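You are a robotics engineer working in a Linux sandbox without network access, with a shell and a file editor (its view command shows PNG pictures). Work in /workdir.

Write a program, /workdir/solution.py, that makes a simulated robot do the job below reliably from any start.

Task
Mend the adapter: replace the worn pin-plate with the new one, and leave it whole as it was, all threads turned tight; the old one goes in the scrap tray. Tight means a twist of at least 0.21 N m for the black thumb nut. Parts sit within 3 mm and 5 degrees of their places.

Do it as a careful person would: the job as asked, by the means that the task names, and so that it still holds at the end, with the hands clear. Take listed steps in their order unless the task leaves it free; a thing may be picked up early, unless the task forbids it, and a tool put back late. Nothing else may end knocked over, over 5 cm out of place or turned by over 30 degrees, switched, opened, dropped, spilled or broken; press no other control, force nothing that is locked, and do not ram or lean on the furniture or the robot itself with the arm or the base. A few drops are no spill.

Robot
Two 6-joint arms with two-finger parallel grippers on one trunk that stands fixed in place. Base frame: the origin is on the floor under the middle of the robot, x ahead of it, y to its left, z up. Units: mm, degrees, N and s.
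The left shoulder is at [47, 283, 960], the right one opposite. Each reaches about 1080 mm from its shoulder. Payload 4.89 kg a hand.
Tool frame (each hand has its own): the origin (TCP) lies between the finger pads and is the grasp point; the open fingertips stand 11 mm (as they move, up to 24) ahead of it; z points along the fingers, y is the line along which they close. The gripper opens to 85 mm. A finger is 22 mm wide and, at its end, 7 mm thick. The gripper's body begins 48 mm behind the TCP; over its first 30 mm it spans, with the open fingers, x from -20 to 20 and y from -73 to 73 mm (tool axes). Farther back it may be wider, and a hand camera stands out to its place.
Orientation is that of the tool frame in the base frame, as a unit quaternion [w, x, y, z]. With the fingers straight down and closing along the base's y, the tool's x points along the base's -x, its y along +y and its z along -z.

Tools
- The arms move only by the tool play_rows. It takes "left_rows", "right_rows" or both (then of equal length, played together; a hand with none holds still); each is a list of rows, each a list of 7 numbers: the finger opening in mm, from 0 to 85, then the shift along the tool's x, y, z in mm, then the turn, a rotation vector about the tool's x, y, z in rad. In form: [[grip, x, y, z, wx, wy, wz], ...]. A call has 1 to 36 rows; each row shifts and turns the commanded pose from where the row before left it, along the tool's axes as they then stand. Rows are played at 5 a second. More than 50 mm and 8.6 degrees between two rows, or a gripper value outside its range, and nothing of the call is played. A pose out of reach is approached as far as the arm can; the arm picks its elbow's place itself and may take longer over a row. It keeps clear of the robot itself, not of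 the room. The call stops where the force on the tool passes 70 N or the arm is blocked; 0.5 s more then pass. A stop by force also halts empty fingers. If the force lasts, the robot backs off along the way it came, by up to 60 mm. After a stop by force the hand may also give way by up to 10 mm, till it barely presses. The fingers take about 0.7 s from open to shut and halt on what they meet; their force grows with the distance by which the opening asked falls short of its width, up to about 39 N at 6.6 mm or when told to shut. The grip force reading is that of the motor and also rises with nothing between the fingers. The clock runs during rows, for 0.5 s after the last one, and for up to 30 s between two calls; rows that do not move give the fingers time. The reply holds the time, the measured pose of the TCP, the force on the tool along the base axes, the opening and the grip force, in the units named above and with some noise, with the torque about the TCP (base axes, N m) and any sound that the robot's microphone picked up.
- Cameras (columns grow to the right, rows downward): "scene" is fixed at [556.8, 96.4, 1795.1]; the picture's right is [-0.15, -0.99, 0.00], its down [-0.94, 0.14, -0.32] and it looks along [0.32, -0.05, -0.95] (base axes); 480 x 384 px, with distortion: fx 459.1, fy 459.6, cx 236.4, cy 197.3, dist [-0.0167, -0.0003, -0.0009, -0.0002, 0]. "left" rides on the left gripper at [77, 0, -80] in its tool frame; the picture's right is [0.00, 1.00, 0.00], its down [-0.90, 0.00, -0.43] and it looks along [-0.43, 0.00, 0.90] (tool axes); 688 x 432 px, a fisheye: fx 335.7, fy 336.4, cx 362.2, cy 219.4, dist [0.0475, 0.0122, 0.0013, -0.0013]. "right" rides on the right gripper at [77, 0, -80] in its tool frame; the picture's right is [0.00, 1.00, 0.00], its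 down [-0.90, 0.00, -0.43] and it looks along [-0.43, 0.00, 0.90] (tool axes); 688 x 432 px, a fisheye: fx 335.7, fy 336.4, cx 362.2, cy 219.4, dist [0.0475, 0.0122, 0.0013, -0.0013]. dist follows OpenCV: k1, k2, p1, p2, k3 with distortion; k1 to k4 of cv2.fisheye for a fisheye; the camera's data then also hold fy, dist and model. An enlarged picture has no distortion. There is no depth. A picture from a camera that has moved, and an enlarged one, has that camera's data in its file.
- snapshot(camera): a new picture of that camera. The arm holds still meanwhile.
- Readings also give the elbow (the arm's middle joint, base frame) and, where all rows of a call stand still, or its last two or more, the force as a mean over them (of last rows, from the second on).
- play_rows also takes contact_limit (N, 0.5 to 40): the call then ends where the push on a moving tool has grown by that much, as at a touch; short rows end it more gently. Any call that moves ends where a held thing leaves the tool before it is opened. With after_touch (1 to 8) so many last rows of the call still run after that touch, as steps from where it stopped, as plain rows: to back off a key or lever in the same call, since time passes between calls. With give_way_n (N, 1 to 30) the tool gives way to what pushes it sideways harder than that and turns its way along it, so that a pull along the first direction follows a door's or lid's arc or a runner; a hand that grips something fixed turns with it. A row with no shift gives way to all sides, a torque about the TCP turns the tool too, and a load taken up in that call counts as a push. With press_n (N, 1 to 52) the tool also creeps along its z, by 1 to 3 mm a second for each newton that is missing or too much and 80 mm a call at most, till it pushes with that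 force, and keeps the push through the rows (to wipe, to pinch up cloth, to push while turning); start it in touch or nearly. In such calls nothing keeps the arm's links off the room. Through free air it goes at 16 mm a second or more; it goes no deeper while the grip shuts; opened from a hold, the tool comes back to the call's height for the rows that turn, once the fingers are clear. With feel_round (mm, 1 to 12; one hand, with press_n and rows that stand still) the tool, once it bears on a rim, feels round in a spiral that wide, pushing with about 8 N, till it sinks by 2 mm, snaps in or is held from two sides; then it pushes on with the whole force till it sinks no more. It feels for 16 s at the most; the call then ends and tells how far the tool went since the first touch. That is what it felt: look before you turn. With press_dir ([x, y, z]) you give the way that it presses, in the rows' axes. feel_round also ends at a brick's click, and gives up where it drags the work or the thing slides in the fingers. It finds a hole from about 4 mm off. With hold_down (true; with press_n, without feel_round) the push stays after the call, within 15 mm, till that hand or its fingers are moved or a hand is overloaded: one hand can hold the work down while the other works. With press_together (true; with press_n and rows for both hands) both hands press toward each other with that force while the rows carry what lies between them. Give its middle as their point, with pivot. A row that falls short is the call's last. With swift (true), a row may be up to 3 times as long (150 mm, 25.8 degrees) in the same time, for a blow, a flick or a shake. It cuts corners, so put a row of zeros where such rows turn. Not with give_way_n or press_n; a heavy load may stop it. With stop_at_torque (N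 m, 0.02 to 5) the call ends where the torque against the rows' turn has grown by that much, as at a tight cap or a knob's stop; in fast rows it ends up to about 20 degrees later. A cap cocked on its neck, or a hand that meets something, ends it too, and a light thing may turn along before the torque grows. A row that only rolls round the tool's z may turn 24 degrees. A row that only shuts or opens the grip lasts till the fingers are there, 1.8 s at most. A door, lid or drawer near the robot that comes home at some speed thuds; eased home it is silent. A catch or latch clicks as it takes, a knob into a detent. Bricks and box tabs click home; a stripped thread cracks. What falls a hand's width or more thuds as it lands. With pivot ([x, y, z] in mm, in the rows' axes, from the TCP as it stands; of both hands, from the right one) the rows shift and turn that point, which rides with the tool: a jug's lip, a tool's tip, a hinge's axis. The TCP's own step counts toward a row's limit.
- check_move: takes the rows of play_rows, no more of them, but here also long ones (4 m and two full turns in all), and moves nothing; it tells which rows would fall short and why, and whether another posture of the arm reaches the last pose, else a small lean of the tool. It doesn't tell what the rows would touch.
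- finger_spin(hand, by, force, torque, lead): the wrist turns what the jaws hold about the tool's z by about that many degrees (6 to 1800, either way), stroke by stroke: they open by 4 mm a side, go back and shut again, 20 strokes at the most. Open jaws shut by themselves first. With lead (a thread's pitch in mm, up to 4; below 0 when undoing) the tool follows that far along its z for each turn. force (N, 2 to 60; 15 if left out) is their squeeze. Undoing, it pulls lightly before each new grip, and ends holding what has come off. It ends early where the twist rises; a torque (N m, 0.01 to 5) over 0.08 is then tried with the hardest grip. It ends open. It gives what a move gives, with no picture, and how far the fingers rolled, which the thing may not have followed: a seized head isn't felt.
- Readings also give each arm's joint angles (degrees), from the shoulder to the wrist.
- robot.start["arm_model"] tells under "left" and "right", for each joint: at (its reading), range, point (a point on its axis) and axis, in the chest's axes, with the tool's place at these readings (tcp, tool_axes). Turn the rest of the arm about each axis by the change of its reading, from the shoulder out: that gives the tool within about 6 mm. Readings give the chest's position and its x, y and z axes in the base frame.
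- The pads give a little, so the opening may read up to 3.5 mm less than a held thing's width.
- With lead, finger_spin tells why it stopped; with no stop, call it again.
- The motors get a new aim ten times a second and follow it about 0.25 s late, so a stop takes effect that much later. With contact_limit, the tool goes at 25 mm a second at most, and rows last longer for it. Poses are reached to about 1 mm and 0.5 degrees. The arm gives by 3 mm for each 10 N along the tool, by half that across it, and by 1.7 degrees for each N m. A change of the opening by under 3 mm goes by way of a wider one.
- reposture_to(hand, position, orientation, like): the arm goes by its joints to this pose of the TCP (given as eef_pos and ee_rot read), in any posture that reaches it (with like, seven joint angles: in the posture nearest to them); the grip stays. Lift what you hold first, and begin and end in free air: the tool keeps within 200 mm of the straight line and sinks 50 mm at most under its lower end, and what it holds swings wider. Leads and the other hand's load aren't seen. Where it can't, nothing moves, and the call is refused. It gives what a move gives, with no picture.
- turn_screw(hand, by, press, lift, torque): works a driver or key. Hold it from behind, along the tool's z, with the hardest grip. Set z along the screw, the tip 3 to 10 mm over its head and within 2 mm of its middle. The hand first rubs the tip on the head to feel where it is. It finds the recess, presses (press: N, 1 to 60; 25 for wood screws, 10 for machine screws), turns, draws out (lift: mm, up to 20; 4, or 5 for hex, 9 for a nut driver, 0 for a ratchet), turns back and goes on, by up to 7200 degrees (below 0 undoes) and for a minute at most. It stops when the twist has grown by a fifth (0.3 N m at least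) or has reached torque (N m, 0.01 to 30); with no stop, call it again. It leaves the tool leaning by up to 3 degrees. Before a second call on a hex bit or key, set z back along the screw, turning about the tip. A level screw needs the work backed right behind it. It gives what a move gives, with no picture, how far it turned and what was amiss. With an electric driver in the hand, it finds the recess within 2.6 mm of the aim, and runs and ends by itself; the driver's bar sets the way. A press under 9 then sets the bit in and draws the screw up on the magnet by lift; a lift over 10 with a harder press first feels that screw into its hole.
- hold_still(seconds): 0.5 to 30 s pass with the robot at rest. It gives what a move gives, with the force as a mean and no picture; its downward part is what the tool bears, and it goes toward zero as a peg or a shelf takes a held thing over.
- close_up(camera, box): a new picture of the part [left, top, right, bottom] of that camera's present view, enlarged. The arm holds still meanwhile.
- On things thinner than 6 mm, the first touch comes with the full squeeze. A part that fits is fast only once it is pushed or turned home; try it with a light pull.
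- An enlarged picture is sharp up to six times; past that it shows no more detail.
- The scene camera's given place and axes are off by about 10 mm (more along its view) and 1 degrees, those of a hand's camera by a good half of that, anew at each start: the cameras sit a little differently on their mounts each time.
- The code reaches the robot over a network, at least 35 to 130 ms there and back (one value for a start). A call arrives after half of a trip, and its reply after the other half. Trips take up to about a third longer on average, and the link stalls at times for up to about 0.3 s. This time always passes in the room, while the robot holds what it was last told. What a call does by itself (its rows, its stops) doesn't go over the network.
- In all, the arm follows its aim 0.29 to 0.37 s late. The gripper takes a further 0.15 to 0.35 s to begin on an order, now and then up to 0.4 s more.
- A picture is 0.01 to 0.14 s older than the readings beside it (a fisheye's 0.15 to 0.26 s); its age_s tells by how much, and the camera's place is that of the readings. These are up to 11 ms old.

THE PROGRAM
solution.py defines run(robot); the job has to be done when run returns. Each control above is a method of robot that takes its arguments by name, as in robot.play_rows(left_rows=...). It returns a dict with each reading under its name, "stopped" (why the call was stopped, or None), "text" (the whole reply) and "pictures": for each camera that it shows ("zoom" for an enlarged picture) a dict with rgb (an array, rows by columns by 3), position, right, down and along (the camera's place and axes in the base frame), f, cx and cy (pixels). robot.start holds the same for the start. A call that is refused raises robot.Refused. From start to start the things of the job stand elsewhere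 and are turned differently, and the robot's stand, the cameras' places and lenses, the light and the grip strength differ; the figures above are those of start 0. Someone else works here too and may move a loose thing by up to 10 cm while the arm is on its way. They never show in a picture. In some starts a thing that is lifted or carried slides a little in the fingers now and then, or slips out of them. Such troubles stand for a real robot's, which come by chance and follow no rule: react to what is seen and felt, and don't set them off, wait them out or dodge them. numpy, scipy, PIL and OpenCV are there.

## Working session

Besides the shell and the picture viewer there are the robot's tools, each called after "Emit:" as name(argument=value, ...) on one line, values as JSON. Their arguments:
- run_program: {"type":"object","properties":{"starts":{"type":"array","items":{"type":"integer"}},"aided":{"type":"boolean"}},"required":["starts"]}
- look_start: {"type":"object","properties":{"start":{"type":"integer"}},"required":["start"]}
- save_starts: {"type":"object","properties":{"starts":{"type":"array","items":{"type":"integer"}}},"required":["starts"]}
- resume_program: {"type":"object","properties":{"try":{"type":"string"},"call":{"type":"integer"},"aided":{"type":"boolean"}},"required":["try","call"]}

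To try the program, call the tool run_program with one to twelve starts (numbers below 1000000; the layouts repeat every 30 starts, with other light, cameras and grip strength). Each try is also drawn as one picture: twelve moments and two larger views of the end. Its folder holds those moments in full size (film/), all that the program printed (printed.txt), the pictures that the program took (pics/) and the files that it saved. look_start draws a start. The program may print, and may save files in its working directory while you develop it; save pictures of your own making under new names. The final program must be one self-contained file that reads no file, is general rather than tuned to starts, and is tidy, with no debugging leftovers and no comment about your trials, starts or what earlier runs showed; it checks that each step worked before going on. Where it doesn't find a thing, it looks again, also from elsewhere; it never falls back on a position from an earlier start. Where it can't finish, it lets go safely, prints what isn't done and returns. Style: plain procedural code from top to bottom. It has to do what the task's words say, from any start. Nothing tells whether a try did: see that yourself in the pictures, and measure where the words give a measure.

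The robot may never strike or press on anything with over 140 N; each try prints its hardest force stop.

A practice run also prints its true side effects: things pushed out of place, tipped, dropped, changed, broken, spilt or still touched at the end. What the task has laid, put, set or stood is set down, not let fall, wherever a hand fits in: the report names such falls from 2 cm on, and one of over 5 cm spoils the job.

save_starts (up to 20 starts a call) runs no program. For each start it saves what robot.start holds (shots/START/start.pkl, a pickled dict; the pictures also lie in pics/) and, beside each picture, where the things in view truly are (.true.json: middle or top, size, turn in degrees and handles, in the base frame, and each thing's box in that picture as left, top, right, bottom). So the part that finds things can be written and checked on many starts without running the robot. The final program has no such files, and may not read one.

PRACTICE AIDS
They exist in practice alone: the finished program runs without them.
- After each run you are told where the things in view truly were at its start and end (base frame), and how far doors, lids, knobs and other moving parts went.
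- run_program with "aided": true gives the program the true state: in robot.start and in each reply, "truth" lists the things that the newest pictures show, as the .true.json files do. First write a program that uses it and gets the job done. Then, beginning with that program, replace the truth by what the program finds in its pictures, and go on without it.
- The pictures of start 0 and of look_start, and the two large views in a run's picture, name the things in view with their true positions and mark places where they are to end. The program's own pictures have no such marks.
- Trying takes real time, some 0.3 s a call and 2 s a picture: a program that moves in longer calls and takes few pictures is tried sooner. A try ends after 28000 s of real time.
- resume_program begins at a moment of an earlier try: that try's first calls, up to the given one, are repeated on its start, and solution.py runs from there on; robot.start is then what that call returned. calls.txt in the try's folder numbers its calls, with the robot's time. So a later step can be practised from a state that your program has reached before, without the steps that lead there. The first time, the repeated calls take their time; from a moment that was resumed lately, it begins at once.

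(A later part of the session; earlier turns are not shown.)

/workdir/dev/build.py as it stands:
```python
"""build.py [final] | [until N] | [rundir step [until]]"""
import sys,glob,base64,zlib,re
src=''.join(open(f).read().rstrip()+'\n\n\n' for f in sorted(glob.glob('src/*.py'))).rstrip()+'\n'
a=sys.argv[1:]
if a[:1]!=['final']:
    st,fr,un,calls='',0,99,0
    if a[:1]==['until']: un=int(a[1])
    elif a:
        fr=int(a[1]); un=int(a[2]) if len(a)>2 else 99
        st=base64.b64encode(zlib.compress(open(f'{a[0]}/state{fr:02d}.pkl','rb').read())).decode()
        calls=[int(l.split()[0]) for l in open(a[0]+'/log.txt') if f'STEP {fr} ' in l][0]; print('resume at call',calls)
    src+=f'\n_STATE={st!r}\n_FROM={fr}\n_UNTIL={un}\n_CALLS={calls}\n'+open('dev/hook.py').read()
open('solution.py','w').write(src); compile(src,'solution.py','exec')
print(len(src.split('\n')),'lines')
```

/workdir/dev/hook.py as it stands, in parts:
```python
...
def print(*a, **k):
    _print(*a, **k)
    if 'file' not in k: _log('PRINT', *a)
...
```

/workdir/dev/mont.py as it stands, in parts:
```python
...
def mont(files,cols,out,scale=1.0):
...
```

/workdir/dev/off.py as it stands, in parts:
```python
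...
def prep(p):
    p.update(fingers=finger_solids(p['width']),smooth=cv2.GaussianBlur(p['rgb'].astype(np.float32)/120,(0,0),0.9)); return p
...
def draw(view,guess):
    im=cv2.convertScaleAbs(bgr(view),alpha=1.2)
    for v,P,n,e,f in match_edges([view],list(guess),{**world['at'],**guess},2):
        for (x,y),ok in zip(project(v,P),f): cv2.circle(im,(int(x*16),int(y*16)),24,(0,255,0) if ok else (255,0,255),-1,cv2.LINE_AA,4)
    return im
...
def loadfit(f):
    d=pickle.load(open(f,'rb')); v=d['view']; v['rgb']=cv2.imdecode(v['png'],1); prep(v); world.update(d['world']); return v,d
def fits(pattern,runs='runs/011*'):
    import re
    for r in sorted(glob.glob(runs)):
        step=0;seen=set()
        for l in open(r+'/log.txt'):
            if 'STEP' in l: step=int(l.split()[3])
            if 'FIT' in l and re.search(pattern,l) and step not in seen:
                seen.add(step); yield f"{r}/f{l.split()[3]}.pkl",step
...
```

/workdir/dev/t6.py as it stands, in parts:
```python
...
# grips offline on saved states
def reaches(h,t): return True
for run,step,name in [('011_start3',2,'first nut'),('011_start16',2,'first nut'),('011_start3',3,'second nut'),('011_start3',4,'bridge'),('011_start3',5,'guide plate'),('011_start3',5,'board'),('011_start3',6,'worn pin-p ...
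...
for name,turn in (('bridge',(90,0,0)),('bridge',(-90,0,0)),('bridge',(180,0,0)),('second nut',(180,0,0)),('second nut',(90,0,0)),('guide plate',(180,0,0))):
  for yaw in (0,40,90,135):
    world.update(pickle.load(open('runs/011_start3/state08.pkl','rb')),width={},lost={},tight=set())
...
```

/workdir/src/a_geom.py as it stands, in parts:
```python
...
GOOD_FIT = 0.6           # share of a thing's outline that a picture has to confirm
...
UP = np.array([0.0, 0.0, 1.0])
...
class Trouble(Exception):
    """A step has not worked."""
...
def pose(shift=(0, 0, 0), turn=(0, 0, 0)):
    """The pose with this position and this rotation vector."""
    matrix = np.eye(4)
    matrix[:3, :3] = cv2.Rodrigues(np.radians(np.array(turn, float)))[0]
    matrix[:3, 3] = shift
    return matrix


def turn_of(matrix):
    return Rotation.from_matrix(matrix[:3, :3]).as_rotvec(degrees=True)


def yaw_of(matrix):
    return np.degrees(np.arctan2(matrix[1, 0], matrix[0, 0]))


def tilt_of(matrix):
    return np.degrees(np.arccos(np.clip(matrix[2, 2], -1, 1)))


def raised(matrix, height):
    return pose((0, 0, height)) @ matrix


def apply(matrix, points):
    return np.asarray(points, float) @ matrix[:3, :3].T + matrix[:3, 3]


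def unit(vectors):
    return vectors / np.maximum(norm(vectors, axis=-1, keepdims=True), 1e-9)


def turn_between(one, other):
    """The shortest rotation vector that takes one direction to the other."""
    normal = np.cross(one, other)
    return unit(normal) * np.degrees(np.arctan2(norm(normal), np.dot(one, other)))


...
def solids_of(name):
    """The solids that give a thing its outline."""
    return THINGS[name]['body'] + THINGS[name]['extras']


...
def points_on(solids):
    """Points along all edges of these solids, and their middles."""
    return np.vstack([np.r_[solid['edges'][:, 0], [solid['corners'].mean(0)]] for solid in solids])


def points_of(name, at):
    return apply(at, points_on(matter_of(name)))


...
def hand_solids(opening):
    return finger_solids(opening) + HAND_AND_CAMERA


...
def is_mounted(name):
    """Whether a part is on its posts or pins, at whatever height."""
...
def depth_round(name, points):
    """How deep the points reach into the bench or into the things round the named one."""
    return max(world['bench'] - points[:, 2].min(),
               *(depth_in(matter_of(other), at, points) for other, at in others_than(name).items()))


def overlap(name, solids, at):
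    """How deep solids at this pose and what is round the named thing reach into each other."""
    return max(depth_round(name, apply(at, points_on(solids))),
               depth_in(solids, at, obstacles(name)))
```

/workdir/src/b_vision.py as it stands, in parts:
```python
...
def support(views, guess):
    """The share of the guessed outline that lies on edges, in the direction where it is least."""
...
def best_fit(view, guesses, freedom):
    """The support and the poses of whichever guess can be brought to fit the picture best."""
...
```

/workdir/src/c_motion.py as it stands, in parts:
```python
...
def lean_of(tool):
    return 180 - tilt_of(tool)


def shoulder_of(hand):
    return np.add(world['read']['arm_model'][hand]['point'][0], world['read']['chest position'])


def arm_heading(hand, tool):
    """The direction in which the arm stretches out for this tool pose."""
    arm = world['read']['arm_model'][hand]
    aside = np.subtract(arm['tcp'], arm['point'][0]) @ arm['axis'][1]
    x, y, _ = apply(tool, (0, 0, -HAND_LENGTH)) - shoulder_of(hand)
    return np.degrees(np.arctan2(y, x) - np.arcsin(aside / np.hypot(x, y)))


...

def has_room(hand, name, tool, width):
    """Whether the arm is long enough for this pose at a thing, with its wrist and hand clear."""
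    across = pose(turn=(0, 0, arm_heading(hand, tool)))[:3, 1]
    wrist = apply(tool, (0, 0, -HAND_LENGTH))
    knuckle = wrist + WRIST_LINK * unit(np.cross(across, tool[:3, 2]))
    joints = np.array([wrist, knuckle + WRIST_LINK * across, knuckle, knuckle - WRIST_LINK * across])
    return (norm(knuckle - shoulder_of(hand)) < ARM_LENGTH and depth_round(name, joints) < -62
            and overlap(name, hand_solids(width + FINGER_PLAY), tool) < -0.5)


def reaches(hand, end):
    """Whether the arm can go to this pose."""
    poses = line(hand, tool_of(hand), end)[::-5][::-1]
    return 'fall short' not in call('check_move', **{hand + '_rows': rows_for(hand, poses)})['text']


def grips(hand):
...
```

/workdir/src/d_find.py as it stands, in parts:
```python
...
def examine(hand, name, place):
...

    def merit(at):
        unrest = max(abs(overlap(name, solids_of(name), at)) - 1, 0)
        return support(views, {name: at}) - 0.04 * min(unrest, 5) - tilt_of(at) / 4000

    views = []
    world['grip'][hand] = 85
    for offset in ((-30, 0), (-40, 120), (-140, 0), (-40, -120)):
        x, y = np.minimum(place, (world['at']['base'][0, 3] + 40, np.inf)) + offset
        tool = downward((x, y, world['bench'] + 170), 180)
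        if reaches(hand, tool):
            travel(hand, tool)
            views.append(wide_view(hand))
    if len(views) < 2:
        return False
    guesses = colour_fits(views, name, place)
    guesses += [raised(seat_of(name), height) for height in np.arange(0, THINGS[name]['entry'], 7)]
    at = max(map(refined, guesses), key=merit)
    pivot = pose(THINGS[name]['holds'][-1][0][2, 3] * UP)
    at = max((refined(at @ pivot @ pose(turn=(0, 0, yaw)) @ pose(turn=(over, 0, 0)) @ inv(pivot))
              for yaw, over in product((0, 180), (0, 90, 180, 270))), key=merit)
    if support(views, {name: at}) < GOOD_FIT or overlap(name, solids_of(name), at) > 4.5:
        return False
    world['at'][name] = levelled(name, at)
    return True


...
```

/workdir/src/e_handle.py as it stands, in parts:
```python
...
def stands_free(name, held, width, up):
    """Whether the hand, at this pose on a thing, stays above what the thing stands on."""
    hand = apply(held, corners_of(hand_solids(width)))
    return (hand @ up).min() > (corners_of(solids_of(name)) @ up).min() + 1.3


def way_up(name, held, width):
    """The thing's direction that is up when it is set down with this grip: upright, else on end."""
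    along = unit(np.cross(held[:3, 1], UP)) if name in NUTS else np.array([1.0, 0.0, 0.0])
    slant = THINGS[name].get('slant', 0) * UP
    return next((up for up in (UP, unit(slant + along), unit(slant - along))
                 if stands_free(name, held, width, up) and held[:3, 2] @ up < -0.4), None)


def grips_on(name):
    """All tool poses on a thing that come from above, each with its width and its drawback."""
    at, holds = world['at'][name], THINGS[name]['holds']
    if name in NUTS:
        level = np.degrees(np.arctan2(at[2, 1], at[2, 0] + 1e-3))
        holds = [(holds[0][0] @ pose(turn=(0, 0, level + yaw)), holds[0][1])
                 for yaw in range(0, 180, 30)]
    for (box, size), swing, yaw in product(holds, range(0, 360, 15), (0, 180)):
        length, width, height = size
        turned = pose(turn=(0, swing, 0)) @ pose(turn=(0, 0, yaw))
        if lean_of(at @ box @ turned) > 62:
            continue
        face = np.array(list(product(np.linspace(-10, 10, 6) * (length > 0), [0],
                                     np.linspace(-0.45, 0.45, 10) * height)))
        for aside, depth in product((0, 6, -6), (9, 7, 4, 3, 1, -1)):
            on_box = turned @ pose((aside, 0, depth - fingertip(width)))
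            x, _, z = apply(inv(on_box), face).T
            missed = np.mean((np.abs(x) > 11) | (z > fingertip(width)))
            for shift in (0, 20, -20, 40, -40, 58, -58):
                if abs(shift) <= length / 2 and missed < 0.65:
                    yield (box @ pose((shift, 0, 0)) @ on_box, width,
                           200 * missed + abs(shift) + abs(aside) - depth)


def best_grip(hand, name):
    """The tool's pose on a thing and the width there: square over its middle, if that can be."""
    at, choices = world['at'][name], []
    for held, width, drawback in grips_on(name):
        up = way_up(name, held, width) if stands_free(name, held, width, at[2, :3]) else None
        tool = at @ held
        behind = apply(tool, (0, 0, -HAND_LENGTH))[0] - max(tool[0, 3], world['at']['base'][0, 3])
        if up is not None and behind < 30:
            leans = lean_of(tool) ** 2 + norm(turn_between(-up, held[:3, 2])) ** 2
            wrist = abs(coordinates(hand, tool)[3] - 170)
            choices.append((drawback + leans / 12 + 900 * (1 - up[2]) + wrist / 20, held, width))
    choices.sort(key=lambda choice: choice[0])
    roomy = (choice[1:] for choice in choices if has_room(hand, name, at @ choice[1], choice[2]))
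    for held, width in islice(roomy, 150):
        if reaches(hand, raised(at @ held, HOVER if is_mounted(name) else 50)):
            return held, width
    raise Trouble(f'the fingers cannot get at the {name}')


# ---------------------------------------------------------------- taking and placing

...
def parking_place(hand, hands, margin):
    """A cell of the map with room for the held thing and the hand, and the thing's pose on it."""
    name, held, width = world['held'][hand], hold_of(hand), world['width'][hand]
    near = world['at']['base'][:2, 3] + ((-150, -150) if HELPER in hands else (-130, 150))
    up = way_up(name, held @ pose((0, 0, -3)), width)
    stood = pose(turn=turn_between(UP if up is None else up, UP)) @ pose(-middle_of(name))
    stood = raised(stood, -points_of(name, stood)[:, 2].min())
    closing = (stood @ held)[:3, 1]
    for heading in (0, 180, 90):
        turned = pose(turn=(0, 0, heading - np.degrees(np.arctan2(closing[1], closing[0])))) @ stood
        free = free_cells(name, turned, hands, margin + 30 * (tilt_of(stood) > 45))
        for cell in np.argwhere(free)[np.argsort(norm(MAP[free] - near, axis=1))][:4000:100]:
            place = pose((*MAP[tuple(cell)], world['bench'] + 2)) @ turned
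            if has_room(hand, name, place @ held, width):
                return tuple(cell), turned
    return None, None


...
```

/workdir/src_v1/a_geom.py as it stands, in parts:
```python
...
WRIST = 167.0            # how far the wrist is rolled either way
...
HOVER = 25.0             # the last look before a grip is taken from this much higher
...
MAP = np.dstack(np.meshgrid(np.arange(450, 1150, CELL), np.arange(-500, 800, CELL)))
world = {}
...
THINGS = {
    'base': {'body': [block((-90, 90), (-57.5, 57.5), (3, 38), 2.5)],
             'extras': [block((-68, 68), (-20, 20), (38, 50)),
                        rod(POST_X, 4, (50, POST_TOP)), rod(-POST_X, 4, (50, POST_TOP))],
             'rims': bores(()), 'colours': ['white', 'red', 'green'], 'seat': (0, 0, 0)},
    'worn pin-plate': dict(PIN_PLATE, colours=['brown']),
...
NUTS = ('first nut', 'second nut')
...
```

```bash
cd /workdir && python - <<'E'
s=open('src/e_handle.py').read()
s=s.replace('''def grips_on(name):
    """All tool poses on a thing that come from above, each with its width and its drawback."""
    at, holds = world['at'][name], THINGS[name]['holds']
''','''def grips_on(name, at):
    """All tool poses on a thing that come from above, each with its width and its drawback."""
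    holds = THINGS[name]['holds']
''').replace("product((0, 6, -6), (9, 7, 4, 3, 1, -1))","product((0, 4, -4, 8, -8), (9, 7, 4, 3, 2, 0))").replace("missed < 0.65","missed < 0.72")
a,b=s.index('def best_grip('),s.index('# ---------------------------------------------------------------- taking')
s=s[:a]+'''def ranked_grips(name, at):
    """The grips after which a thing at this pose can be set down; first square over its middle."""
    choices = []
    for held, width, drawback in grips_on(name, at):
        up = way_up(name, held, width) if stands_free(name, held, width, at[2, :3]) else None
        if up is not None:
            leans = lean_of(at @ held) ** 2 + norm(turn_between(-up, held[:3, 2])) ** 2
            wrist = abs(yaw_of(at @ held) % 360 - 170)
            choices.append((drawback + leans / 12 + 900 * (1 - up[2]) + wrist / 20, held, width))
    return [choice[1:] for choice in sorted(choices, key=lambda choice: choice[0])]


def best_grip(hand, name):
    """The tool's pose on a thing, and the width there, that is best as room and reach allow."""
    at = world['at'][name]
    for held, width in ranked_grips(name, at):
        if (has_room(hand, name, at @ held, width)
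                and reaches(hand, raised(at @ held, HOVER if is_mounted(name) else 50))):
            return held, width
    raise Trouble(f'the fingers cannot get at the {name}')


'''+s[b:]
s=s.replace('''    for heading in (0, 180, 90):
''','''    for heading in (0, 180, 90, 45, 135):
''').replace('''        for cell in np.argwhere(free)[np.argsort(norm(MAP[free] - near, axis=1))][:4000:100]:
            place = pose((*MAP[tuple(cell)], world['bench'] + 2)) @ turned
            if has_room(hand, name, place @ held, width):
''','''        later = [grip for grip in ranked_grips(name, turned)[:10] if way_up(name, *grip) is UP]
        for cell in np.argwhere(free)[np.argsort(norm(MAP[free] - near, axis=1))][:6000:100]:
            place = pose((*MAP[tuple(cell)], world['bench'] + 2)) @ turned
            if has_room(hand, name, place @ held, width) and any(
                    has_room(hand, name, place @ grip, wide) for grip, wide in later):
''').replace("with room for the held thing and the hand, and the thing's pose on it.","with room to set the held thing down and take it again, and its pose.")
open('src/e_handle.py','w').write(s)
s=open('src/c_motion.py').read()
a,b=s.index('def has_room('),s.index('def reaches(')
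s=s[:a]+'''def has_room(hand, name, tool, width):
    """Whether the arm can take this pose at a thing, with the wrist and the open hand clear.

    The hand is not let lean out over the back of the bench, where unknown things stand.
    """
    across = pose(turn=(0, 0, arm_heading(hand, tool)))[:3, 1]
    wrist, inward = apply(tool, (0, 0, -HAND_LENGTH)), unit(np.cross(across, tool[:3, 2]))
    joints = wrist + WRIST_LINK * np.array([inward, inward + across, inward - across, (0, 0, 0)])
    return (norm(joints[0] - shoulder_of(hand)) < ARM_LENGTH
            and norm(turn_between(inward, tool[:3, 0])) < WRIST
            and wrist[0] < max(tool[0, 3], world['at']['base'][0, 3]) + 30
            and depth_round(name, joints) < -62
            and overlap(name, hand_solids(width + FINGER_PLAY), tool) < -0.5)


'''+s[b:]
open('src/c_motion.py','w').write(s)
E
sed -i 's/for yaw in (0,40,90,135)/for yaw in (0,90,135)/' dev/t6.py; python dev/t6.py | sed -n '8,9p;14,200p'
```

```text
011_start18 new pin-plate [-20.     0.    23.09] 50 [957.25 314.31 762.69 130.66  -0.    -0.     0.  ] 0.1s
011_start16 new pin-plate [58.    0.   23.09] 50 [783.82 223.57 764.23  88.42   0.    -0.     0.  ] 0.4s
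righting
bridge (90, 0, 0) 0
   32 [-49.  -4.  16.] [774. 384. 768. 180.  -0. -30.   0.] -> [808. 324. 870.  87.  60.   3.  -0.] tilt 85 0.6s
   24 [ 6.  0. 21.] [782. 340. 822. 180.  -0. -40.   0.] -> [658. 419. 778.  90.  45.  -0.   0.] tilt 0 0.8s
bridge (90, 0, 0) 90
   32 [48. -2. 16.] [851. 465. 767. 270. -45.  -0.   0.] -> [808. 355. 874.  92. -45.   4.   0.] tilt 85 0.6s
   24 [-6.  0. 21.] [782. 340. 822. 180.   0. -40.   0.] -> [658. 419. 778.  90.  45.   0.  -0.] tilt 0 0.8s
bridge (90, 0, 0) 135
   32 [48. -2. 16.] [800. 457. 767. 315. -32. -32.   0.] -> [808. 355. 874.  92. -45.   4.   0.] tilt 85 0.5s
   24 [-6.  0. 21.] [782. 340. 822. 180.   0. -40.   0.] -> [658. 419. 778.  90.  45.   0.  -0.] tilt 0 0.7s
bridge (-90, 0, 0) 0
   32 [-49.   4.  16.] [774. 416. 768. 180.   0. -30.   0.] -> [808. 356. 870. 273. -60.   3.   0.] tilt 85 1.1s
   24 [ 6.  0. 21.] [782. 340. 822. 180.  -0. -40.   0.] -> [658. 419. 778.  90.  45.  -0.   0.] tilt 0 0.8s
bridge (-90, 0, 0) 90
   32 [48.  2. 16.] [819. 465. 767. 270. -45.   0.   0.] -> [898. 620. 874. 268.  45.   4.  -0.] tilt 85 1.0s
   24 [-6.  0. 21.] [872. 635. 822. 180.   0. -40.   0.] -> [658. 419. 778.  90.  45.   0.  -0.] tilt 0 0.8s
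bridge (-90, 0, 0) 135
   32 [48.  2. 16.] [778. 435. 767. 315. -32. -32.   0.] -> [898. 620. 874. 268.  45.   4.  -0.] tilt 85 1.0s
   24 [-6.  0. 21.] [872. 635. 822. 180.   0. -40.   0.] -> [658. 419. 778.  90.  45.   0.  -0.] tilt 0 0.8s
bridge (180, 0, 0) 0
   24 [ 3. -0. 25.] [826. 400. 768. 180.  -0. -30.   0.] -> [705. 402. 817.  90.  65.  -0.   0.] tilt 85 0.6s
   24 [ 6.  0. 21.] [705. 436. 822.  90. -40.   0.   0.] -> [658. 419. 778.  90.  45.  -0.   0.] tilt 0 0.8s
bridge (180, 0, 0) 90
   24 [ 7.  0. 23.] [835. 390. 766.  90.  45.  -0.   0.] -> [685. 416. 818.  90. -50.  -0.   0.] tilt 85 0.6s
   24 [ 6.  0. 21.] [685. 384. 822. 270.  40.   0.  -0.] -> [658. 419. 778.  90.  45.  -0.   0.] tilt 0 0.8s
bridge (180, 0, 0) 135
   24 [-7.  0. 23.] [828. 407. 766. 315. -32. -32.   0.] -> [685. 416. 818.  90. -50.   0.   0.] tilt 85 0.6s
   24 [-6.  0. 21.] [685. 384. 822. 270.  40.  -0.   0.] -> [658. 419. 778.  90.  45.   0.  -0.] tilt 0 0.8s
second nut (180, 0, 0) 0
   29.5 [-0.  7.  5.] [835. 414. 763. 270. -60.   0.   0.] -> [665. 645. 769.  90. -30.   0.   0.] tilt 90 0.7s
   29.5 [-0.  2.  7.] [665. 610. 765.  90.  60.  -0.   0.] -> [782. 332. 768.  90. -30.   0.   0.] tilt 0 0.4s
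second nut (180, 0, 0) 90
   29.5 [-7. -0.  5.] [835. 414. 763. 270. -60.   0.   0.] -> [665. 645. 769.  90. -30.  -0.   0.] tilt 90 0.7s
   29.5 [-2. -0.  7.] [665. 610. 765.  90.  60.   0.  -0.] -> [782. 332. 768.  90. -30.   0.   0.] tilt 0 0.5s
second nut (180, 0, 0) 135
   29.5 [-6. -3.  5.] [831. 413. 763. 285. -58. -16.   0.] -> [665. 645. 769.  90. -30.  -0.   0.] tilt 90 0.7s
   29.5 [-2. -1.  7.] [665. 610. 765.  90.  60.   0.  -0.] -> [750. 387. 768.  90. -30.   0.   0.] tilt 0 0.5s
second nut (90, 0, 0) 0
   29.5 [-0. -9. 10.] [835. 390. 769.  90.   0.   0.  -0.] -> [665. 628. 769.  90.   0.   0.  -0.] tilt 90 0.7s
   29.5 [-0. -2.  7.] [665. 610. 765.  90.  60.   0.  -0.] -> [782. 332. 768.  90. -30.   0.   0.] tilt 0 0.5s
second nut (90, 0, 0) 90
   29.5 [-0. -9. 10.] [846. 400. 769. 180.  -0.   0.   0.] -> [665. 628. 769.  90.   0.   0.  -0.] tilt 90 0.6s
   29.5 [-0. -2.  7.] [665. 610. 765.  90.  60.   0.  -0.] -> [782. 332. 768.  90. -30.   0.   0.] tilt 0 0.5s
second nut (90, 0, 0) 135
   29.5 [-0. -9. 10.] [842. 407. 769. 225.  -0.  -0.   0.] -> [665. 628. 769.  90.   0.   0.  -0.] tilt 90 0.6s
   29.5 [-0. -2.  7.] [665. 610. 765.  90.  60.   0.  -0.] -> [782. 332. 768.  90. -30.   0.   0.] tilt 0 0.5s
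guide plate (180, 0, 0) 0
   54 [ 3. -0.  3.] [828. 400. 765. 180.  -0. -30.   0.] -> [692.  95. 817.  90.  60.  -0.   0.] tilt 90 0.5s
   54 [7. 0. 9.] [692. 134. 818.  90. -45.   0.   0.] -> [700.  85. 764.  90.  45.  -0.   0.] tilt 0 0.5s
guide plate (180, 0, 0) 90
   54 [7. 0. 1.] [835. 393. 764.  90.  45.  -0.   0.] -> [678. 131. 818.  90. -45.  -0.   0.] tilt 90 0.7s
   54 [7. 0. 9.] [678.  94. 818. 270.  45.   0.  -0.] -> [700.  85. 764.  90.  45.  -0.   0.] tilt 0 0.5s
guide plate (180, 0, 0) 135
   54 [-7.  0.  1.] [830. 405. 764. 315. -32. -32.   0.] -> [678. 131. 818.  90. -45.   0.   0.] tilt 90 0.6s
   54 [-7.  0.  9.] [678.  94. 818. 270.  45.  -0.   0.] -> [700.  85. 764.  90.  45.   0.  -0.] tilt 0 0.5s
```

```bash
cd /workdir && cat > dev/t7.py <<'E'
exec(open('dev/off.py').read())
import re
# replay saved confirm / measure_held fits with the new models
world['lost']={}
for f,step in fits('measure_held|confirm (first|second)'):
    v,d=loadfit(f); name=next(iter(d['guesses'][0])); held=name in world['held'].values()
    fr=((6,1,0,0,0,0) if name in NUTS else (6,1,3,.3,3,1.5)) if held else (8,8,0,0,0,5)
    q,g=best_fit(v,d['guesses'][:1],fr)
    if name in NUTS or name=='guide plate': print(f[9:],name,held,'%.2f'%q,(inv(v['tool'])@g[name])[:3,3])
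for f,step in fits('measure_held (first|second)'):
    v,d=loadfit(f); name=next(iter(d['guesses'][0]))
    q,g=best_fit(v,d['guesses'][:1],(6,1,0,0,0,0)); print(f[9:],step,name,'%.2f'%q,(inv(v['tool'])@d['guesses'][0][name])[:3,3],(inv(v['tool'])@g[name])[:3,3])
E
python dev/t7.py
```

```text
start16/f005.pkl first nut False 0.86 [ 0.83 -0.75 52.46]
start16/f013.pkl second nut False 0.83 [ 0.82 -0.54 51.86]
start18/f005.pkl first nut False 0.80 [ 0.75  0.21 52.  ]
start18/f009.pkl second nut False 0.80 [ 0.38  0.38 52.3 ]
start18/f017.pkl guide plate True 0.96 [ 0.15 -0.1  22.3 ]
start18/f027.pkl guide plate True 0.94 [-0.24 -0.23 22.23]
start3/f005.pkl first nut False 0.82 [ 0.9   0.61 52.15]
start3/f009.pkl second nut False 0.83 [ 0.06  0.52 52.25]
start3/f017.pkl guide plate True 0.92 [ 0.11  0.   21.91]
start3/f027.pkl guide plate True 0.91 [ 1.37  0.04 22.94]
start3/f049.pkl second nut False 0.71 [-0.84 -1.54 51.95]
start3/f054.pkl first nut False 0.71 [-3.97 -3.7  50.56]
start4/f005.pkl first nut False 0.80 [ 0.21  0.2  52.48]
start4/f009.pkl second nut False 0.77 [ 0.18  0.44 52.88]
start4/f017.pkl guide plate True 0.95 [ 0.1   0.06 22.19]
start4/f029.pkl guide plate True 0.86 [-1.01  0.05 21.98]
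start4/f035.pkl second nut False 0.80 [-1.63 -1.85 53.17]
start4/f040.pkl first nut False 0.79 [-2.34 -1.95 52.38]
start16/f006.pkl 2 first nut 0.35 [ 0.85  0.63 27.24] [ 0.25  0.19 27.24]
start16/f014.pkl 3 second nut 0.57 [-0.28  0.36 26.54] [ 0.71  0.04 26.54]
start18/f006.pkl 2 first nut 0.68 [-0.02  0.17 27.09] [ 0.71 -0.15 27.09]
start18/f010.pkl 3 second nut 0.75 [ 0.03  0.06 27.09] [ 0.02  0.03 27.09]
start3/f006.pkl 2 first nut 0.59 [ 0.12  0.05 26.83] [-1.77  0.01 26.83]
start3/f010.pkl 3 second nut 0.67 [-0.08 -0.81 27.23] [-0.25 -0.04 27.23]
start3/f051.pkl 10 second nut 0.71 [-0.11  0.15 27.45] [-0.51  0.02 27.45]
start3/f056.pkl 11 first nut 0.61 [ 0.31  0.11 27.65] [-0.25  0.09 27.65]
start4/f006.pkl 2 first nut 0.77 [ 0.58  0.49 26.76] [ 1.11  0.14 26.76]
start4/f010.pkl 3 second nut 0.71 [ 0.1  -0.01 27.86] [ 0.37  0.12 27.86]
start4/f037.pkl 10 second nut 0.64 [-0.09 -0.35 27.18] [-0.57 -0.11 27.18]
start4/f042.pkl 11 first nut 0.54 [-0.05  0.15 27.38] [-0.42  0.14 27.38]
```

```bash
cd /workdir && sed -i 's/(9, 7, 4, 3, 2, 0)/(7, 4, 3, 2, 0)/' src/e_handle.py && cat > dev/t7.py <<'E'
exec(open('dev/off.py').read())
world['lost']={}; ims=[]
def shrink(v,k):
    v=dict(v); v['rgb']=cv2.resize(v['rgb'],None,fx=k,fy=k,interpolation=cv2.INTER_AREA); v['f']*=k; v['cx']=(v['cx']+.5)*k-.5; v['cy']=(v['cy']+.5)*k-.5
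    if 'fy' in v: v['fy']*=k
    return prep(v)
for f,step in fits('measure_held (first|second)'):
    v0,d=loadfit(f); name=next(iter(d['guesses'][0])); print(f[9:],(inv(v0['tool'])@d['guesses'][0][name])[:3,3],end=' | ')
    for k in (.6,.42):
        v=shrink(v0,k); q,g=best_fit(v,d['guesses'][:1],(6,1,0,0,0,0)); print('%.2f'%q,(inv(v['tool'])@g[name])[:2,3],end=' ')
        q2,g2=best_fit(v,d['guesses'][:1],(6,1,5,0,0,0)); print('%.2f'%q2,(inv(v['tool'])@g2[name])[:3,3],end=' | ')
        if k==.6: ims.append(draw(v0,g)[150:550,150:550])
    print()
mont(ims,4,'/tmp/m1.jpg')
E
python dev/t7.py
```

```text
start16/f006.pkl [ 0.85  0.63 27.24] | 0.60 [0.26 0.17] 0.65 [ 0.13  0.19 27.35] | 0.80 [0.26 0.17] 0.75 [ 0.03  0.21 27.48] | 
start16/f014.pkl [-0.28  0.36 26.54] | 0.69 [0.66 0.03] 0.79 [-0.26  0.07 27.41] | 0.84 [0.61 0.04] 0.84 [-0.65  0.01 27.79] | 
start18/f006.pkl [-0.02  0.17 27.09] | 0.78 [ 0.64 -0.1 ] 0.86 [-0.02  0.01 27.59] | 0.86 [ 0.55 -0.06] 0.86 [-0.05 -0.01 27.65] | 
start18/f010.pkl [ 0.03  0.06 27.09] | 0.88 [0.06 0.03] 0.88 [-0.14  0.05 27.27] | 0.83 [0.05 0.03] 0.83 [-0.25  0.04 27.37] | 
start3/f006.pkl [ 0.12  0.05 26.83] | 0.86 [-1.32  0.04] 0.86 [-0.87  0.02 25.96] | 0.86 [-1.58  0.03] 0.86 [-1.02  0.04 26.11] | 
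start3/f010.pkl [-0.08 -0.81 27.23] | 0.81 [-0.27 -0.12] 0.81 [-0.65 -0.14 27.56] | 0.81 [-0.27 -0.14] 0.82 [-0.74 -0.24 27.67] | 
start3/f051.pkl [-0.11  0.15 27.45] | 0.86 [-0.5   0.02] 0.86 [-0.49  0.03 27.44] | 0.86 [-0.52  0.06] 0.86 [-0.74  0.05 27.69] | 
start3/f056.pkl [ 0.31  0.11 27.65] | 0.69 [-0.24  0.08] 0.67 [ 0.13  0.03 27.27] | 0.76 [-0.24  0.08] 0.76 [-0.09  0.09 27.5 ] | 
start4/f006.pkl [ 0.58  0.49 26.76] | 0.77 [1.29 0.21] 0.88 [ 0.65  0.16 27.2 ] | 0.88 [1.16 0.28] 0.88 [ 0.58  0.34 27.22] | 
start4/f010.pkl [ 0.1  -0.01 27.86] | 0.88 [0.32 0.09] 0.85 [ 0.47  0.09 27.7 ] | 0.88 [0.32 0.09] 0.88 [ 0.3   0.08 27.88] | 
start4/f037.pkl [-0.09 -0.35 27.18] | 0.83 [-0.57 -0.09] 0.83 [-0.56 -0.07 27.14] | 0.88 [-0.63 -0.06] 0.88 [-0.56 -0.03 27.06] | 
start4/f042.pkl [-0.05  0.15 27.38] | 0.87 [-0.4   0.13] 0.86 [-0.52  0.09 27.5 ] | 0.86 [-0.37  0.11] 0.86 [-0.27  0.11 27.28] | 
```

View /tmp/m1.jpg

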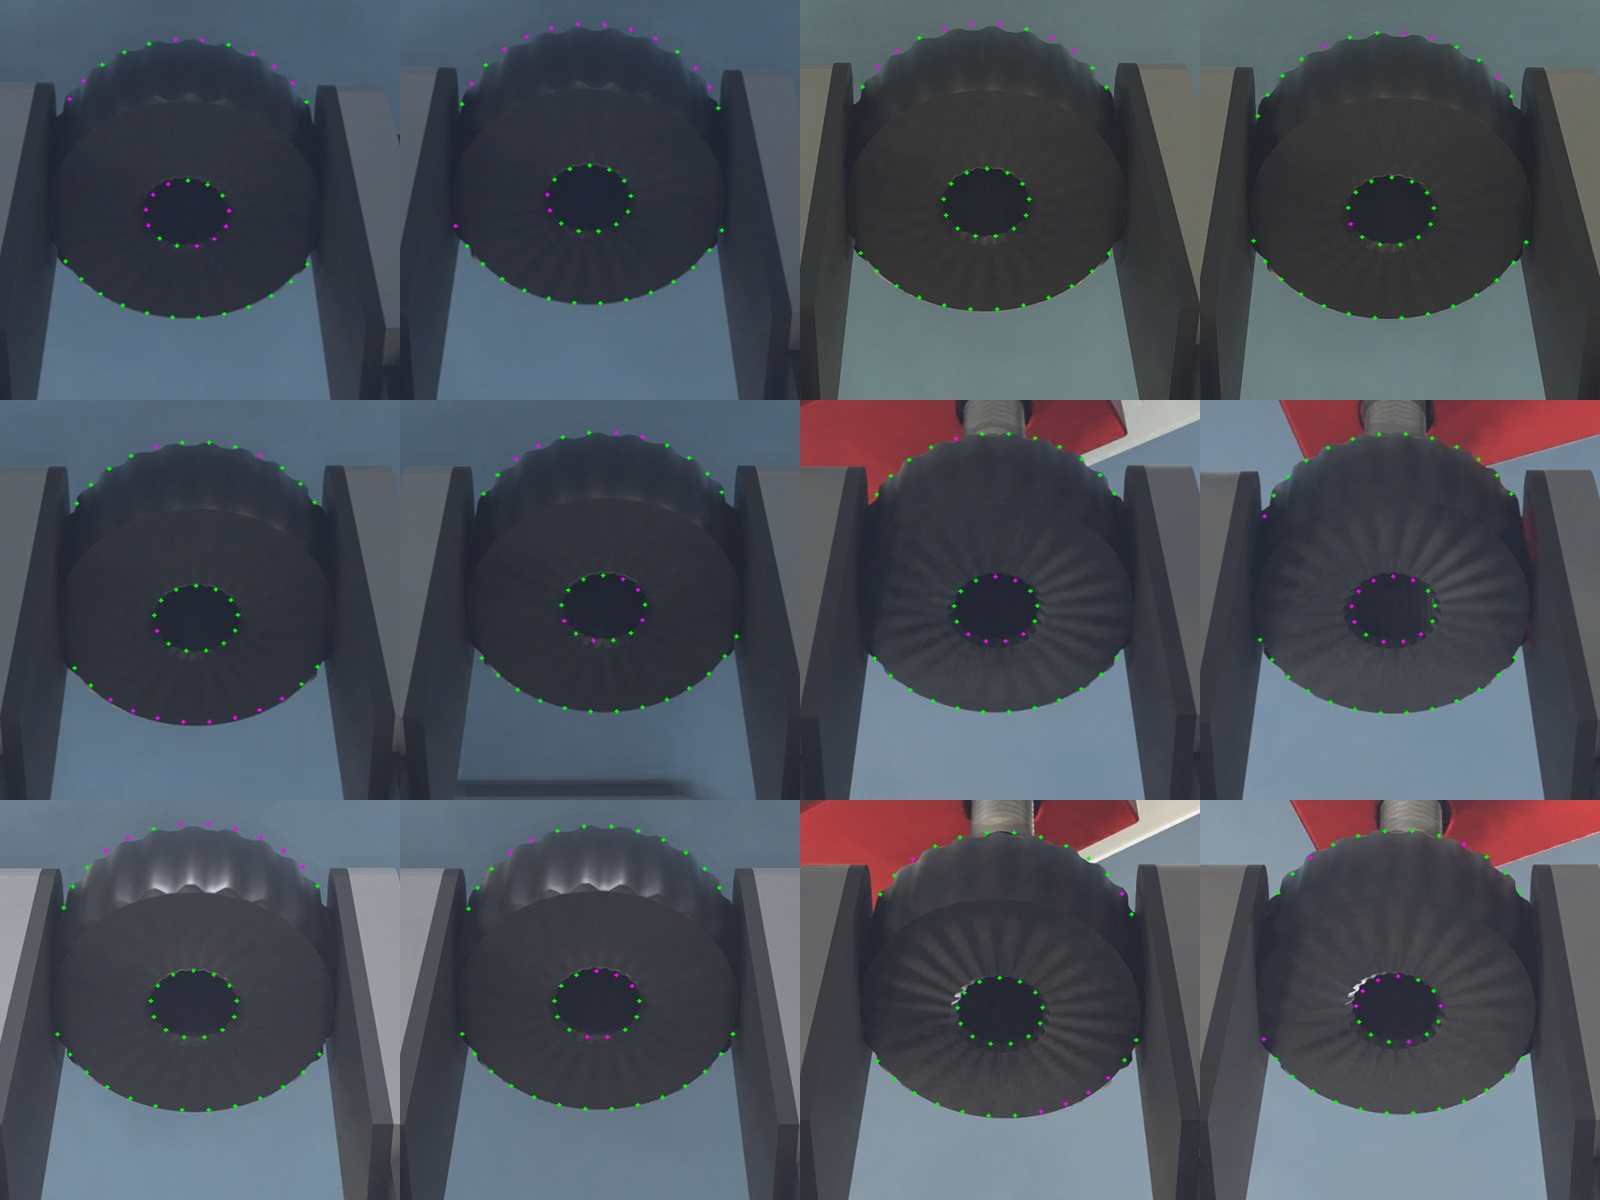

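```bash
cd /workdir && python - <<'E'
s=open('src/a_geom.py').read()
s=s.replace('''    """Points along all edges of these solids, and their middles."""
    return np.vstack([np.r_[solid['edges'][:, 0], [solid['corners'].mean(0)]] for solid in solids])
''','''    """Points along all edges of these solids."""
    return np.vstack([solid['edges'][:, 0] for solid in solids])
''')
open('src/a_geom.py','w').write(s)
s=open('src/d_find.py').read()
s=s.replace('''    def merit(at):
        unrest = max(abs(overlap(name, solids_of(name), at)) - 1, 0)
        return support(views, {name: at}) - 0.04 * min(unrest, 5) - tilt_of(at) / 4000

    views = []
''','''    def merit(at):
        """The support of a pose, less if it floats, sinks into something or is another thing's."""
        unrest = np.clip(abs(depth_round(name, points_of(name, at))) - 1.5, 0, 4)
        taken = depth_round(name, apply(at @ pivot, [(0, 0, 0)])) > 4.5
        return support(views, {name: at}) - 0.05 * unrest - taken - tilt_of(at) / 4000

    views, pivot = [], pose(THINGS[name]['holds'][-1][0][2, 3] * UP)
''').replace('''    pivot = pose(THINGS[name]['holds'][-1][0][2, 3] * UP)
    at = max((refined''','''    at = max((refined''').replace('''    if support(views, {name: at}) < GOOD_FIT or overlap(name, solids_of(name), at) > 4.5:
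''','''    if merit(at) < GOOD_FIT:
''')
open('src/d_find.py','w').write(s)
E
python dev/t8.py; python dev/build.py
```

```text
[np.float64(0.9582314051489779), np.float64(0.9605075654263957), np.float64(0.9393636791184792), np.float64(0.953917097541621)] True
new pin-plate True [780.95 165.2  740.     0.     0.    88.58] [779.02 166.51 739.52  -0.    -0.   -91.46] 0.8273988440001006 7s
first nut True [884.78 160.97 843.71   0.     0.    90.14] [884.51 161.01 843.13   0.    -0.   -89.59] 0.9670918450035126 5s
bridge True [884.92 104.97 811.71   0.     0.    90.14] [884.78 104.74 811.26   0.    -0.   -89.9 ] 0.9348757273908297 8s
guide plate True [884.92 104.97 801.71   0.     0.    90.14] [885.18 104.87 801.17  -0.    -0.   -89.76] 0.7490536863743185 7s
board True [884.92 104.97 811.71   0.     0.    90.14] [884.88 104.67 811.23   0.    -0.    90.12] 0.9218042876301881 6s
1475 lines
```

```bash
cd /workdir && python - <<'E'
s=open('src/d_find.py').read()
s=s.replace('''        return support(views, {name: at}) - 0.05 * unrest - taken - tilt_of(at) / 4000
''','''        tumble = tilt_of(at) + norm(turn_of(inv(world['lost'][name]) @ at))
        return support(views, {name: at}) - 0.05 * unrest - taken - tumble / 6000
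''')
open('src/d_find.py','w').write(s)
E
python dev/build.py
```

```text
1476 lines
```

Emit:
run_program(starts=[16,18,4,3,1,5,20,11], aided=true)

```text
start 16: the program ran to its end; ended at 879 s after 428 calls; force stops 0; side effects: none; picture: runs/012_start16/film.png
truly, at the start (base frame, mm): pin-plate middle [780.0, 167.0, 751.0], turned 88.0 degrees; white guide plate middle [885.0, 105.0, 811.0], turned -90.0 degrees; green reference board middle [885.0, 105.0, 819.0], turned -90.0 degrees; red hold-down bridge middle [885.0, 105.0, 828.0], turned -90.0 degrees; black thumb nut middle [885.0, 161.0, 852.0], turned -90.0 degrees; black thumb nut middle [885.0, 49.0, 852.0], turned -90.0 degrees; worn pin-plate middle [885.0, 105.0, 801.0], turned -90.0 degrees; scrap tray top [895.0, -205.0, 744.0], turned -90.0 degrees; white weighing cup middle [410.0, 710.0, 930.0], turned 0.0 degrees
truly, at the end (base frame, mm): pin-plate middle [885.0, 106.0, 801.0], turned -90.0 degrees; white guide plate middle [885.0, 105.0, 811.0], turned -90.0 degrees; green reference board middle [885.0, 105.0, 819.0], turned -90.0 degrees; red hold-down bridge middle [885.0, 106.0, 828.0], turned -90.0 degrees; black thumb nut middle [885.0, 161.0, 852.0], turned -47.0 degrees; black thumb nut middle [885.0, 49.0, 852.0], turned -41.0 degrees; worn pin-plate middle [895.0, -204.0, 755.0], turned -90.0 degrees; scrap tray top [895.0, -205.0, 744.0], turned -90.0 degrees
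The second nut takes 0.37 N m.
The first nut takes 0.38 N m.
The adapter is mended and tight, and the worn pin-plate is in the scrap tray.

start 18: the program ran to its end; ended at 884 s after 469 calls; force stops 0; side effects: none; picture: runs/012_start18/film.png
truly, at the start (base frame, mm): pin-plate middle [971.0, 299.0, 751.0], turned 131.0 degrees; white guide plate middle [885.0, 105.0, 811.0], turned -90.0 degrees; green reference board middle [885.0, 105.0, 819.0], turned -90.0 degrees; red hold-down bridge middle [885.0, 105.0, 828.0], turned -90.0 degrees; black thumb nut middle [885.0, 161.0, 852.0], turned -90.0 degrees; black thumb nut middle [885.0, 49.0, 852.0], turned -90.0 degrees; worn pin-plate middle [885.0, 105.0, 801.0], turned -90.0 degrees; scrap tray top [895.0, -205.0, 744.0], turned -90.0 degrees
truly, at the end (base frame, mm): pin-plate middle [885.0, 105.0, 801.0], turned -90.0 degrees; white guide plate middle [885.0, 106.0, 811.0], turned -90.0 degrees; green reference board middle [885.0, 106.0, 819.0], turned -90.0 degrees; red hold-down bridge middle [885.0, 105.0, 828.0], turned -90.0 degrees; black thumb nut middle [885.0, 161.0, 852.0], turned -47.0 degrees; black thumb nut middle [885.0, 49.0, 852.0], turned -42.0 degrees; worn pin-plate middle [895.0, -206.0, 755.0], turned -90.0 degrees; scrap tray top [895.0, -205.0, 744.0], turned -90.0 degrees
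The second nut takes 0.35 N m.
The first nut takes 0.36 N m.
The adapter is mended and tight, and the worn pin-plate is in the scrap tray.

start 4: the program ran to its end; ended at 839 s after 391 calls; force stops 0; side effects: none; picture: runs/012_start4/film.png
truly, at the start (base frame, mm): pin-plate middle [718.0, 218.0, 751.0], turned -173.0 degrees; white guide plate middle [835.0, 105.0, 811.0], turned -90.0 degrees; green reference board middle [835.0, 105.0, 819.0], turned -90.0 degrees; red hold-down bridge middle [835.0, 105.0, 828.0], turned -90.0 degrees; black thumb nut middle [835.0, 161.0, 852.0], turned -90.0 degrees; black thumb nut middle [835.0, 49.0, 852.0], turned -90.0 degrees; worn pin-plate middle [835.0, 105.0, 801.0], turned -90.0 degrees; scrap tray top [845.0, -205.0, 744.0], turned -90.0 degrees
truly, at the end (base frame, mm): pin-plate middle [836.0, 105.0, 801.0], turned -90.0 degrees; white guide plate middle [835.0, 105.0, 811.0], turned -90.0 degrees; green reference board middle [835.0, 105.0, 819.0], turned -90.0 degrees; red hold-down bridge middle [836.0, 105.0, 828.0], turned -90.0 degrees; black thumb nut middle [835.0, 161.0, 852.0], turned -48.0 degrees; black thumb nut middle [835.0, 49.0, 852.0], turned -45.0 degrees; worn pin-plate middle [844.0, -205.0, 755.0], turned -90.0 degrees; scrap tray top [845.0, -205.0, 744.0], turned -90.0 degrees
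The second nut takes 0.38 N m.
The first nut takes 0.40 N m.
The adapter is mended and tight, and the worn pin-plate is in the scrap tray.

start 3: the program ran to its end; ended at 891 s after 439 calls; force stops 0; side effects: none; picture: runs/012_start3/film.png
truly, at the start (base frame, mm): pin-plate middle [805.0, 507.0, 751.0], turned -65.0 degrees; white guide plate middle [835.0, 155.0, 811.0], turned -90.0 degrees; green reference board middle [835.0, 155.0, 819.0], turned -90.0 degrees; red hold-down bridge middle [835.0, 155.0, 828.0], turned -90.0 degrees; black thumb nut middle [835.0, 211.0, 852.0], turned -90.0 degrees; black thumb nut middle [835.0, 99.0, 852.0], turned -90.0 degrees; worn pin-plate middle [835.0, 155.0, 801.0], turned -90.0 degrees; scrap tray top [845.0, -155.0, 744.0], turned -90.0 degrees
truly, at the end (base frame, mm): pin-plate middle [835.0, 155.0, 801.0], turned -90.0 degrees; white guide plate middle [835.0, 155.0, 811.0], turned -90.0 degrees; green reference board middle [835.0, 155.0, 819.0], turned -89.0 degrees; red hold-down bridge middle [835.0, 155.0, 828.0], turned -90.0 degrees; black thumb nut middle [835.0, 211.0, 852.0], turned -49.0 degrees; black thumb nut middle [835.0, 99.0, 852.0], turned -51.0 degrees; worn pin-plate middle [846.0, -155.0, 755.0], turned -90.0 degrees; scrap tray top [845.0, -155.0, 744.0], turned -90.0 degrees
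The second nut takes 0.37 N m.
The first nut takes 0.40 N m.
The adapter is mended and tight, and the worn pin-plate is in the scrap tray.

start 1: the program ran to its end; ended at 1130 s after 645 calls; force stops 0; side effects: none; picture: runs/012_start1/film.png
truly, at the start (base frame, mm): pin-plate middle [934.0, 302.0, 751.0], turned 131.0 degrees; white guide plate middle [885.0, 105.0, 811.0], turned -90.0 degrees; green reference board middle [885.0, 105.0, 819.0], turned -90.0 degrees; red hold-down bridge middle [885.0, 105.0, 828.0], turned -90.0 degrees; black thumb nut middle [885.0, 161.0, 852.0], turned -90.0 degrees; black thumb nut middle [885.0, 49.0, 852.0], turned -90.0 degrees; worn pin-plate middle [885.0, 105.0, 801.0], turned -90.0 degrees; scrap tray top [895.0, -205.0, 744.0], turned -90.0 degrees; adapter base middle [883.0, 105.0, 798.0], turned -90.0 degrees
truly, at the end (base frame, mm): pin-plate middle [885.0, 105.0, 801.0], turned -90.0 degrees; white guide plate middle [886.0, 106.0, 811.0], turned -90.0 degrees; green reference board middle [885.0, 106.0, 819.0], turned -90.0 degrees; red hold-down bridge middle [885.0, 104.0, 828.0], turned -90.0 degrees; black thumb nut middle [885.0, 161.0, 852.0], turned -45.0 degrees; black thumb nut middle [885.0, 49.0, 852.0], turned -44.0 degrees; worn pin-plate middle [896.0, -202.0, 755.0], turned -90.0 degrees; scrap tray top [895.0, -205.0, 744.0], turned -90.0 degrees
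The new pin-plate has not gone on; it is gripped anew.
The second nut takes 0.40 N m.
The first nut takes 0.34 N m.
The adapter is mended and tight, and the worn pin-plate is in the scrap tray.

start 5: the program ran to its end; ended at 847 s after 452 calls; force stops 0; side effects: ad base was pushed out of place; picture: runs/012_start5/film.png
truly, at the start (base frame, mm): pin-plate middle [800.0, 265.0, 751.0], turned 131.0 degrees; white guide plate middle [835.0, 105.0, 811.0], turned -90.0 degrees; green reference board middle [835.0, 105.0, 819.0], turned -90.0 degrees; red hold-down bridge middle [835.0, 105.0, 828.0], turned -90.0 degrees; black thumb nut middle [835.0, 161.0, 852.0], turned -90.0 degrees; black thumb nut middle [835.0, 49.0, 852.0], turned -90.0 degrees; worn pin-plate middle [835.0, 105.0, 801.0], turned -90.0 degrees; scrap tray top [845.0, -205.0, 744.0], turned -90.0 degrees; scrap tray middle [845.0, -205.0, 757.0], turned -90.0 degrees
truly, at the end (base frame, mm): pin-plate middle [836.0, 169.0, 801.0], turned -28.0 degrees; white guide plate middle [835.0, 169.0, 811.0], turned -28.0 degrees; green reference board middle [836.0, 169.0, 819.0], turned -28.0 degrees; red hold-down bridge middle [836.0, 169.0, 828.0], turned -28.0 degrees; black thumb nut middle [786.0, 195.0, 859.0], turned -160.0 degrees; black thumb nut middle [885.0, 143.0, 852.0], turned 20.0 degrees; worn pin-plate middle [685.0, -81.0, 751.0], turned -91.0 degrees; scrap tray top [845.0, -205.0, 744.0], turned -90.0 degrees; adapter base middle [834.0, 167.0, 798.0], turned -28.0 degrees
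The second nut takes 0.39 N m.
Trying again: the first nut has not caught its thread.
The first nut has not gone on; it is gripped anew.
Trying again: the first nut has slipped out of the fingers.
Trying again: the first nut is not to be seen.
Trying again: the first nut has slipped out of the fingers.
Trying again: the fingers cannot get at the first nut.
Trying again: the fingers cannot get at the first nut.
Trying again: the fingers cannot get at the first nut.
Trying again: the fingers cannot get at the first nut.
Trying again: the fingers cannot get at the first nut.
Trying again: the fingers cannot get at the first nut.
Trying again: the fingers cannot get at the first nut.
Trying again: the fingers cannot get at the first nut.
Trying again: the fingers cannot get at the first nut.
Trying again: the fingers cannot get at the first nut.
Stopped: the first nut could not be put in place. Not done: fit the first nut; check the adapter; put the worn pin-plate in the scrap tray

start 20: the program ran to its end; ended at 948 s after 458 calls; force stops 0; side effects: none; picture: runs/012_start20/film.png
truly, at the start (base frame, mm): pin-plate middle [961.0, 332.0, 751.0], turned 23.0 degrees; white guide plate middle [885.0, 105.0, 811.0], turned -90.0 degrees; green reference board middle [885.0, 105.0, 819.0], turned -90.0 degrees; red hold-down bridge middle [885.0, 105.0, 828.0], turned -90.0 degrees; black thumb nut middle [885.0, 161.0, 852.0], turned -90.0 degrees; black thumb nut middle [885.0, 49.0, 852.0], turned -90.0 degrees; worn pin-plate middle [885.0, 105.0, 801.0], turned -90.0 degrees; scrap tray top [895.0, -205.0, 744.0], turned -90.0 degrees
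truly, at the end (base frame, mm): pin-plate middle [885.0, 105.0, 801.0], turned -90.0 degrees; white guide plate middle [886.0, 104.0, 811.0], turned -90.0 degrees; green reference board middle [886.0, 104.0, 819.0], turned -90.0 degrees; red hold-down bridge middle [885.0, 105.0, 828.0], turned -90.0 degrees; black thumb nut middle [885.0, 161.0, 852.0], turned -47.0 degrees; black thumb nut middle [885.0, 49.0, 852.0], turned 107.0 degrees; worn pin-plate middle [895.0, -205.0, 755.0], turned -90.0 degrees; scrap tray top [895.0, -205.0, 744.0], turned -90.0 degrees
Trying again: the guide plate has slipped out of the fingers.
The second nut takes 0.38 N m.
The first nut takes 0.40 N m.
The adapter is mended and tight, and the worn pin-plate is in the scrap tray.

start 11: the program ran to its end; ended at 859 s after 421 calls; force stops 0; side effects: none; picture: runs/012_start11/film.png
truly, at the start (base frame, mm): pin-plate middle [775.0, 268.0, 751.0], turned -97.0 degrees; white guide plate middle [835.0, 105.0, 811.0], turned -90.0 degrees; green reference board middle [835.0, 105.0, 819.0], turned -90.0 degrees; red hold-down bridge middle [835.0, 105.0, 828.0], turned -90.0 degrees; black thumb nut middle [835.0, 161.0, 852.0], turned -90.0 degrees; black thumb nut middle [835.0, 49.0, 852.0], turned -90.0 degrees; worn pin-plate middle [835.0, 105.0, 801.0], turned -90.0 degrees; scrap tray top [845.0, -205.0, 744.0], turned -90.0 degrees; adapter base middle [833.0, 105.0, 798.0], turned -90.0 degrees; scrap tray middle [845.0, -205.0, 757.0], turned -90.0 degrees
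truly, at the end (base frame, mm): pin-plate middle [835.0, 105.0, 801.0], turned -90.0 degrees; white guide plate middle [835.0, 105.0, 811.0], turned -90.0 degrees; green reference board middle [835.0, 105.0, 819.0], turned -90.0 degrees; red hold-down bridge middle [835.0, 106.0, 828.0], turned -90.0 degrees; black thumb nut middle [835.0, 161.0, 852.0], turned -47.0 degrees; black thumb nut middle [835.0, 49.0, 852.0], turned -43.0 degrees; worn pin-plate middle [845.0, -205.0, 755.0], turned -90.0 degrees; scrap tray top [845.0, -205.0, 744.0], turned -90.0 degrees
Trying again: the second nut has not caught its thread.
The second nut takes 0.41 N m.
The first nut takes 0.41 N m.
The adapter is mended and tight, and the worn pin-plate is in the scrap tray.
```

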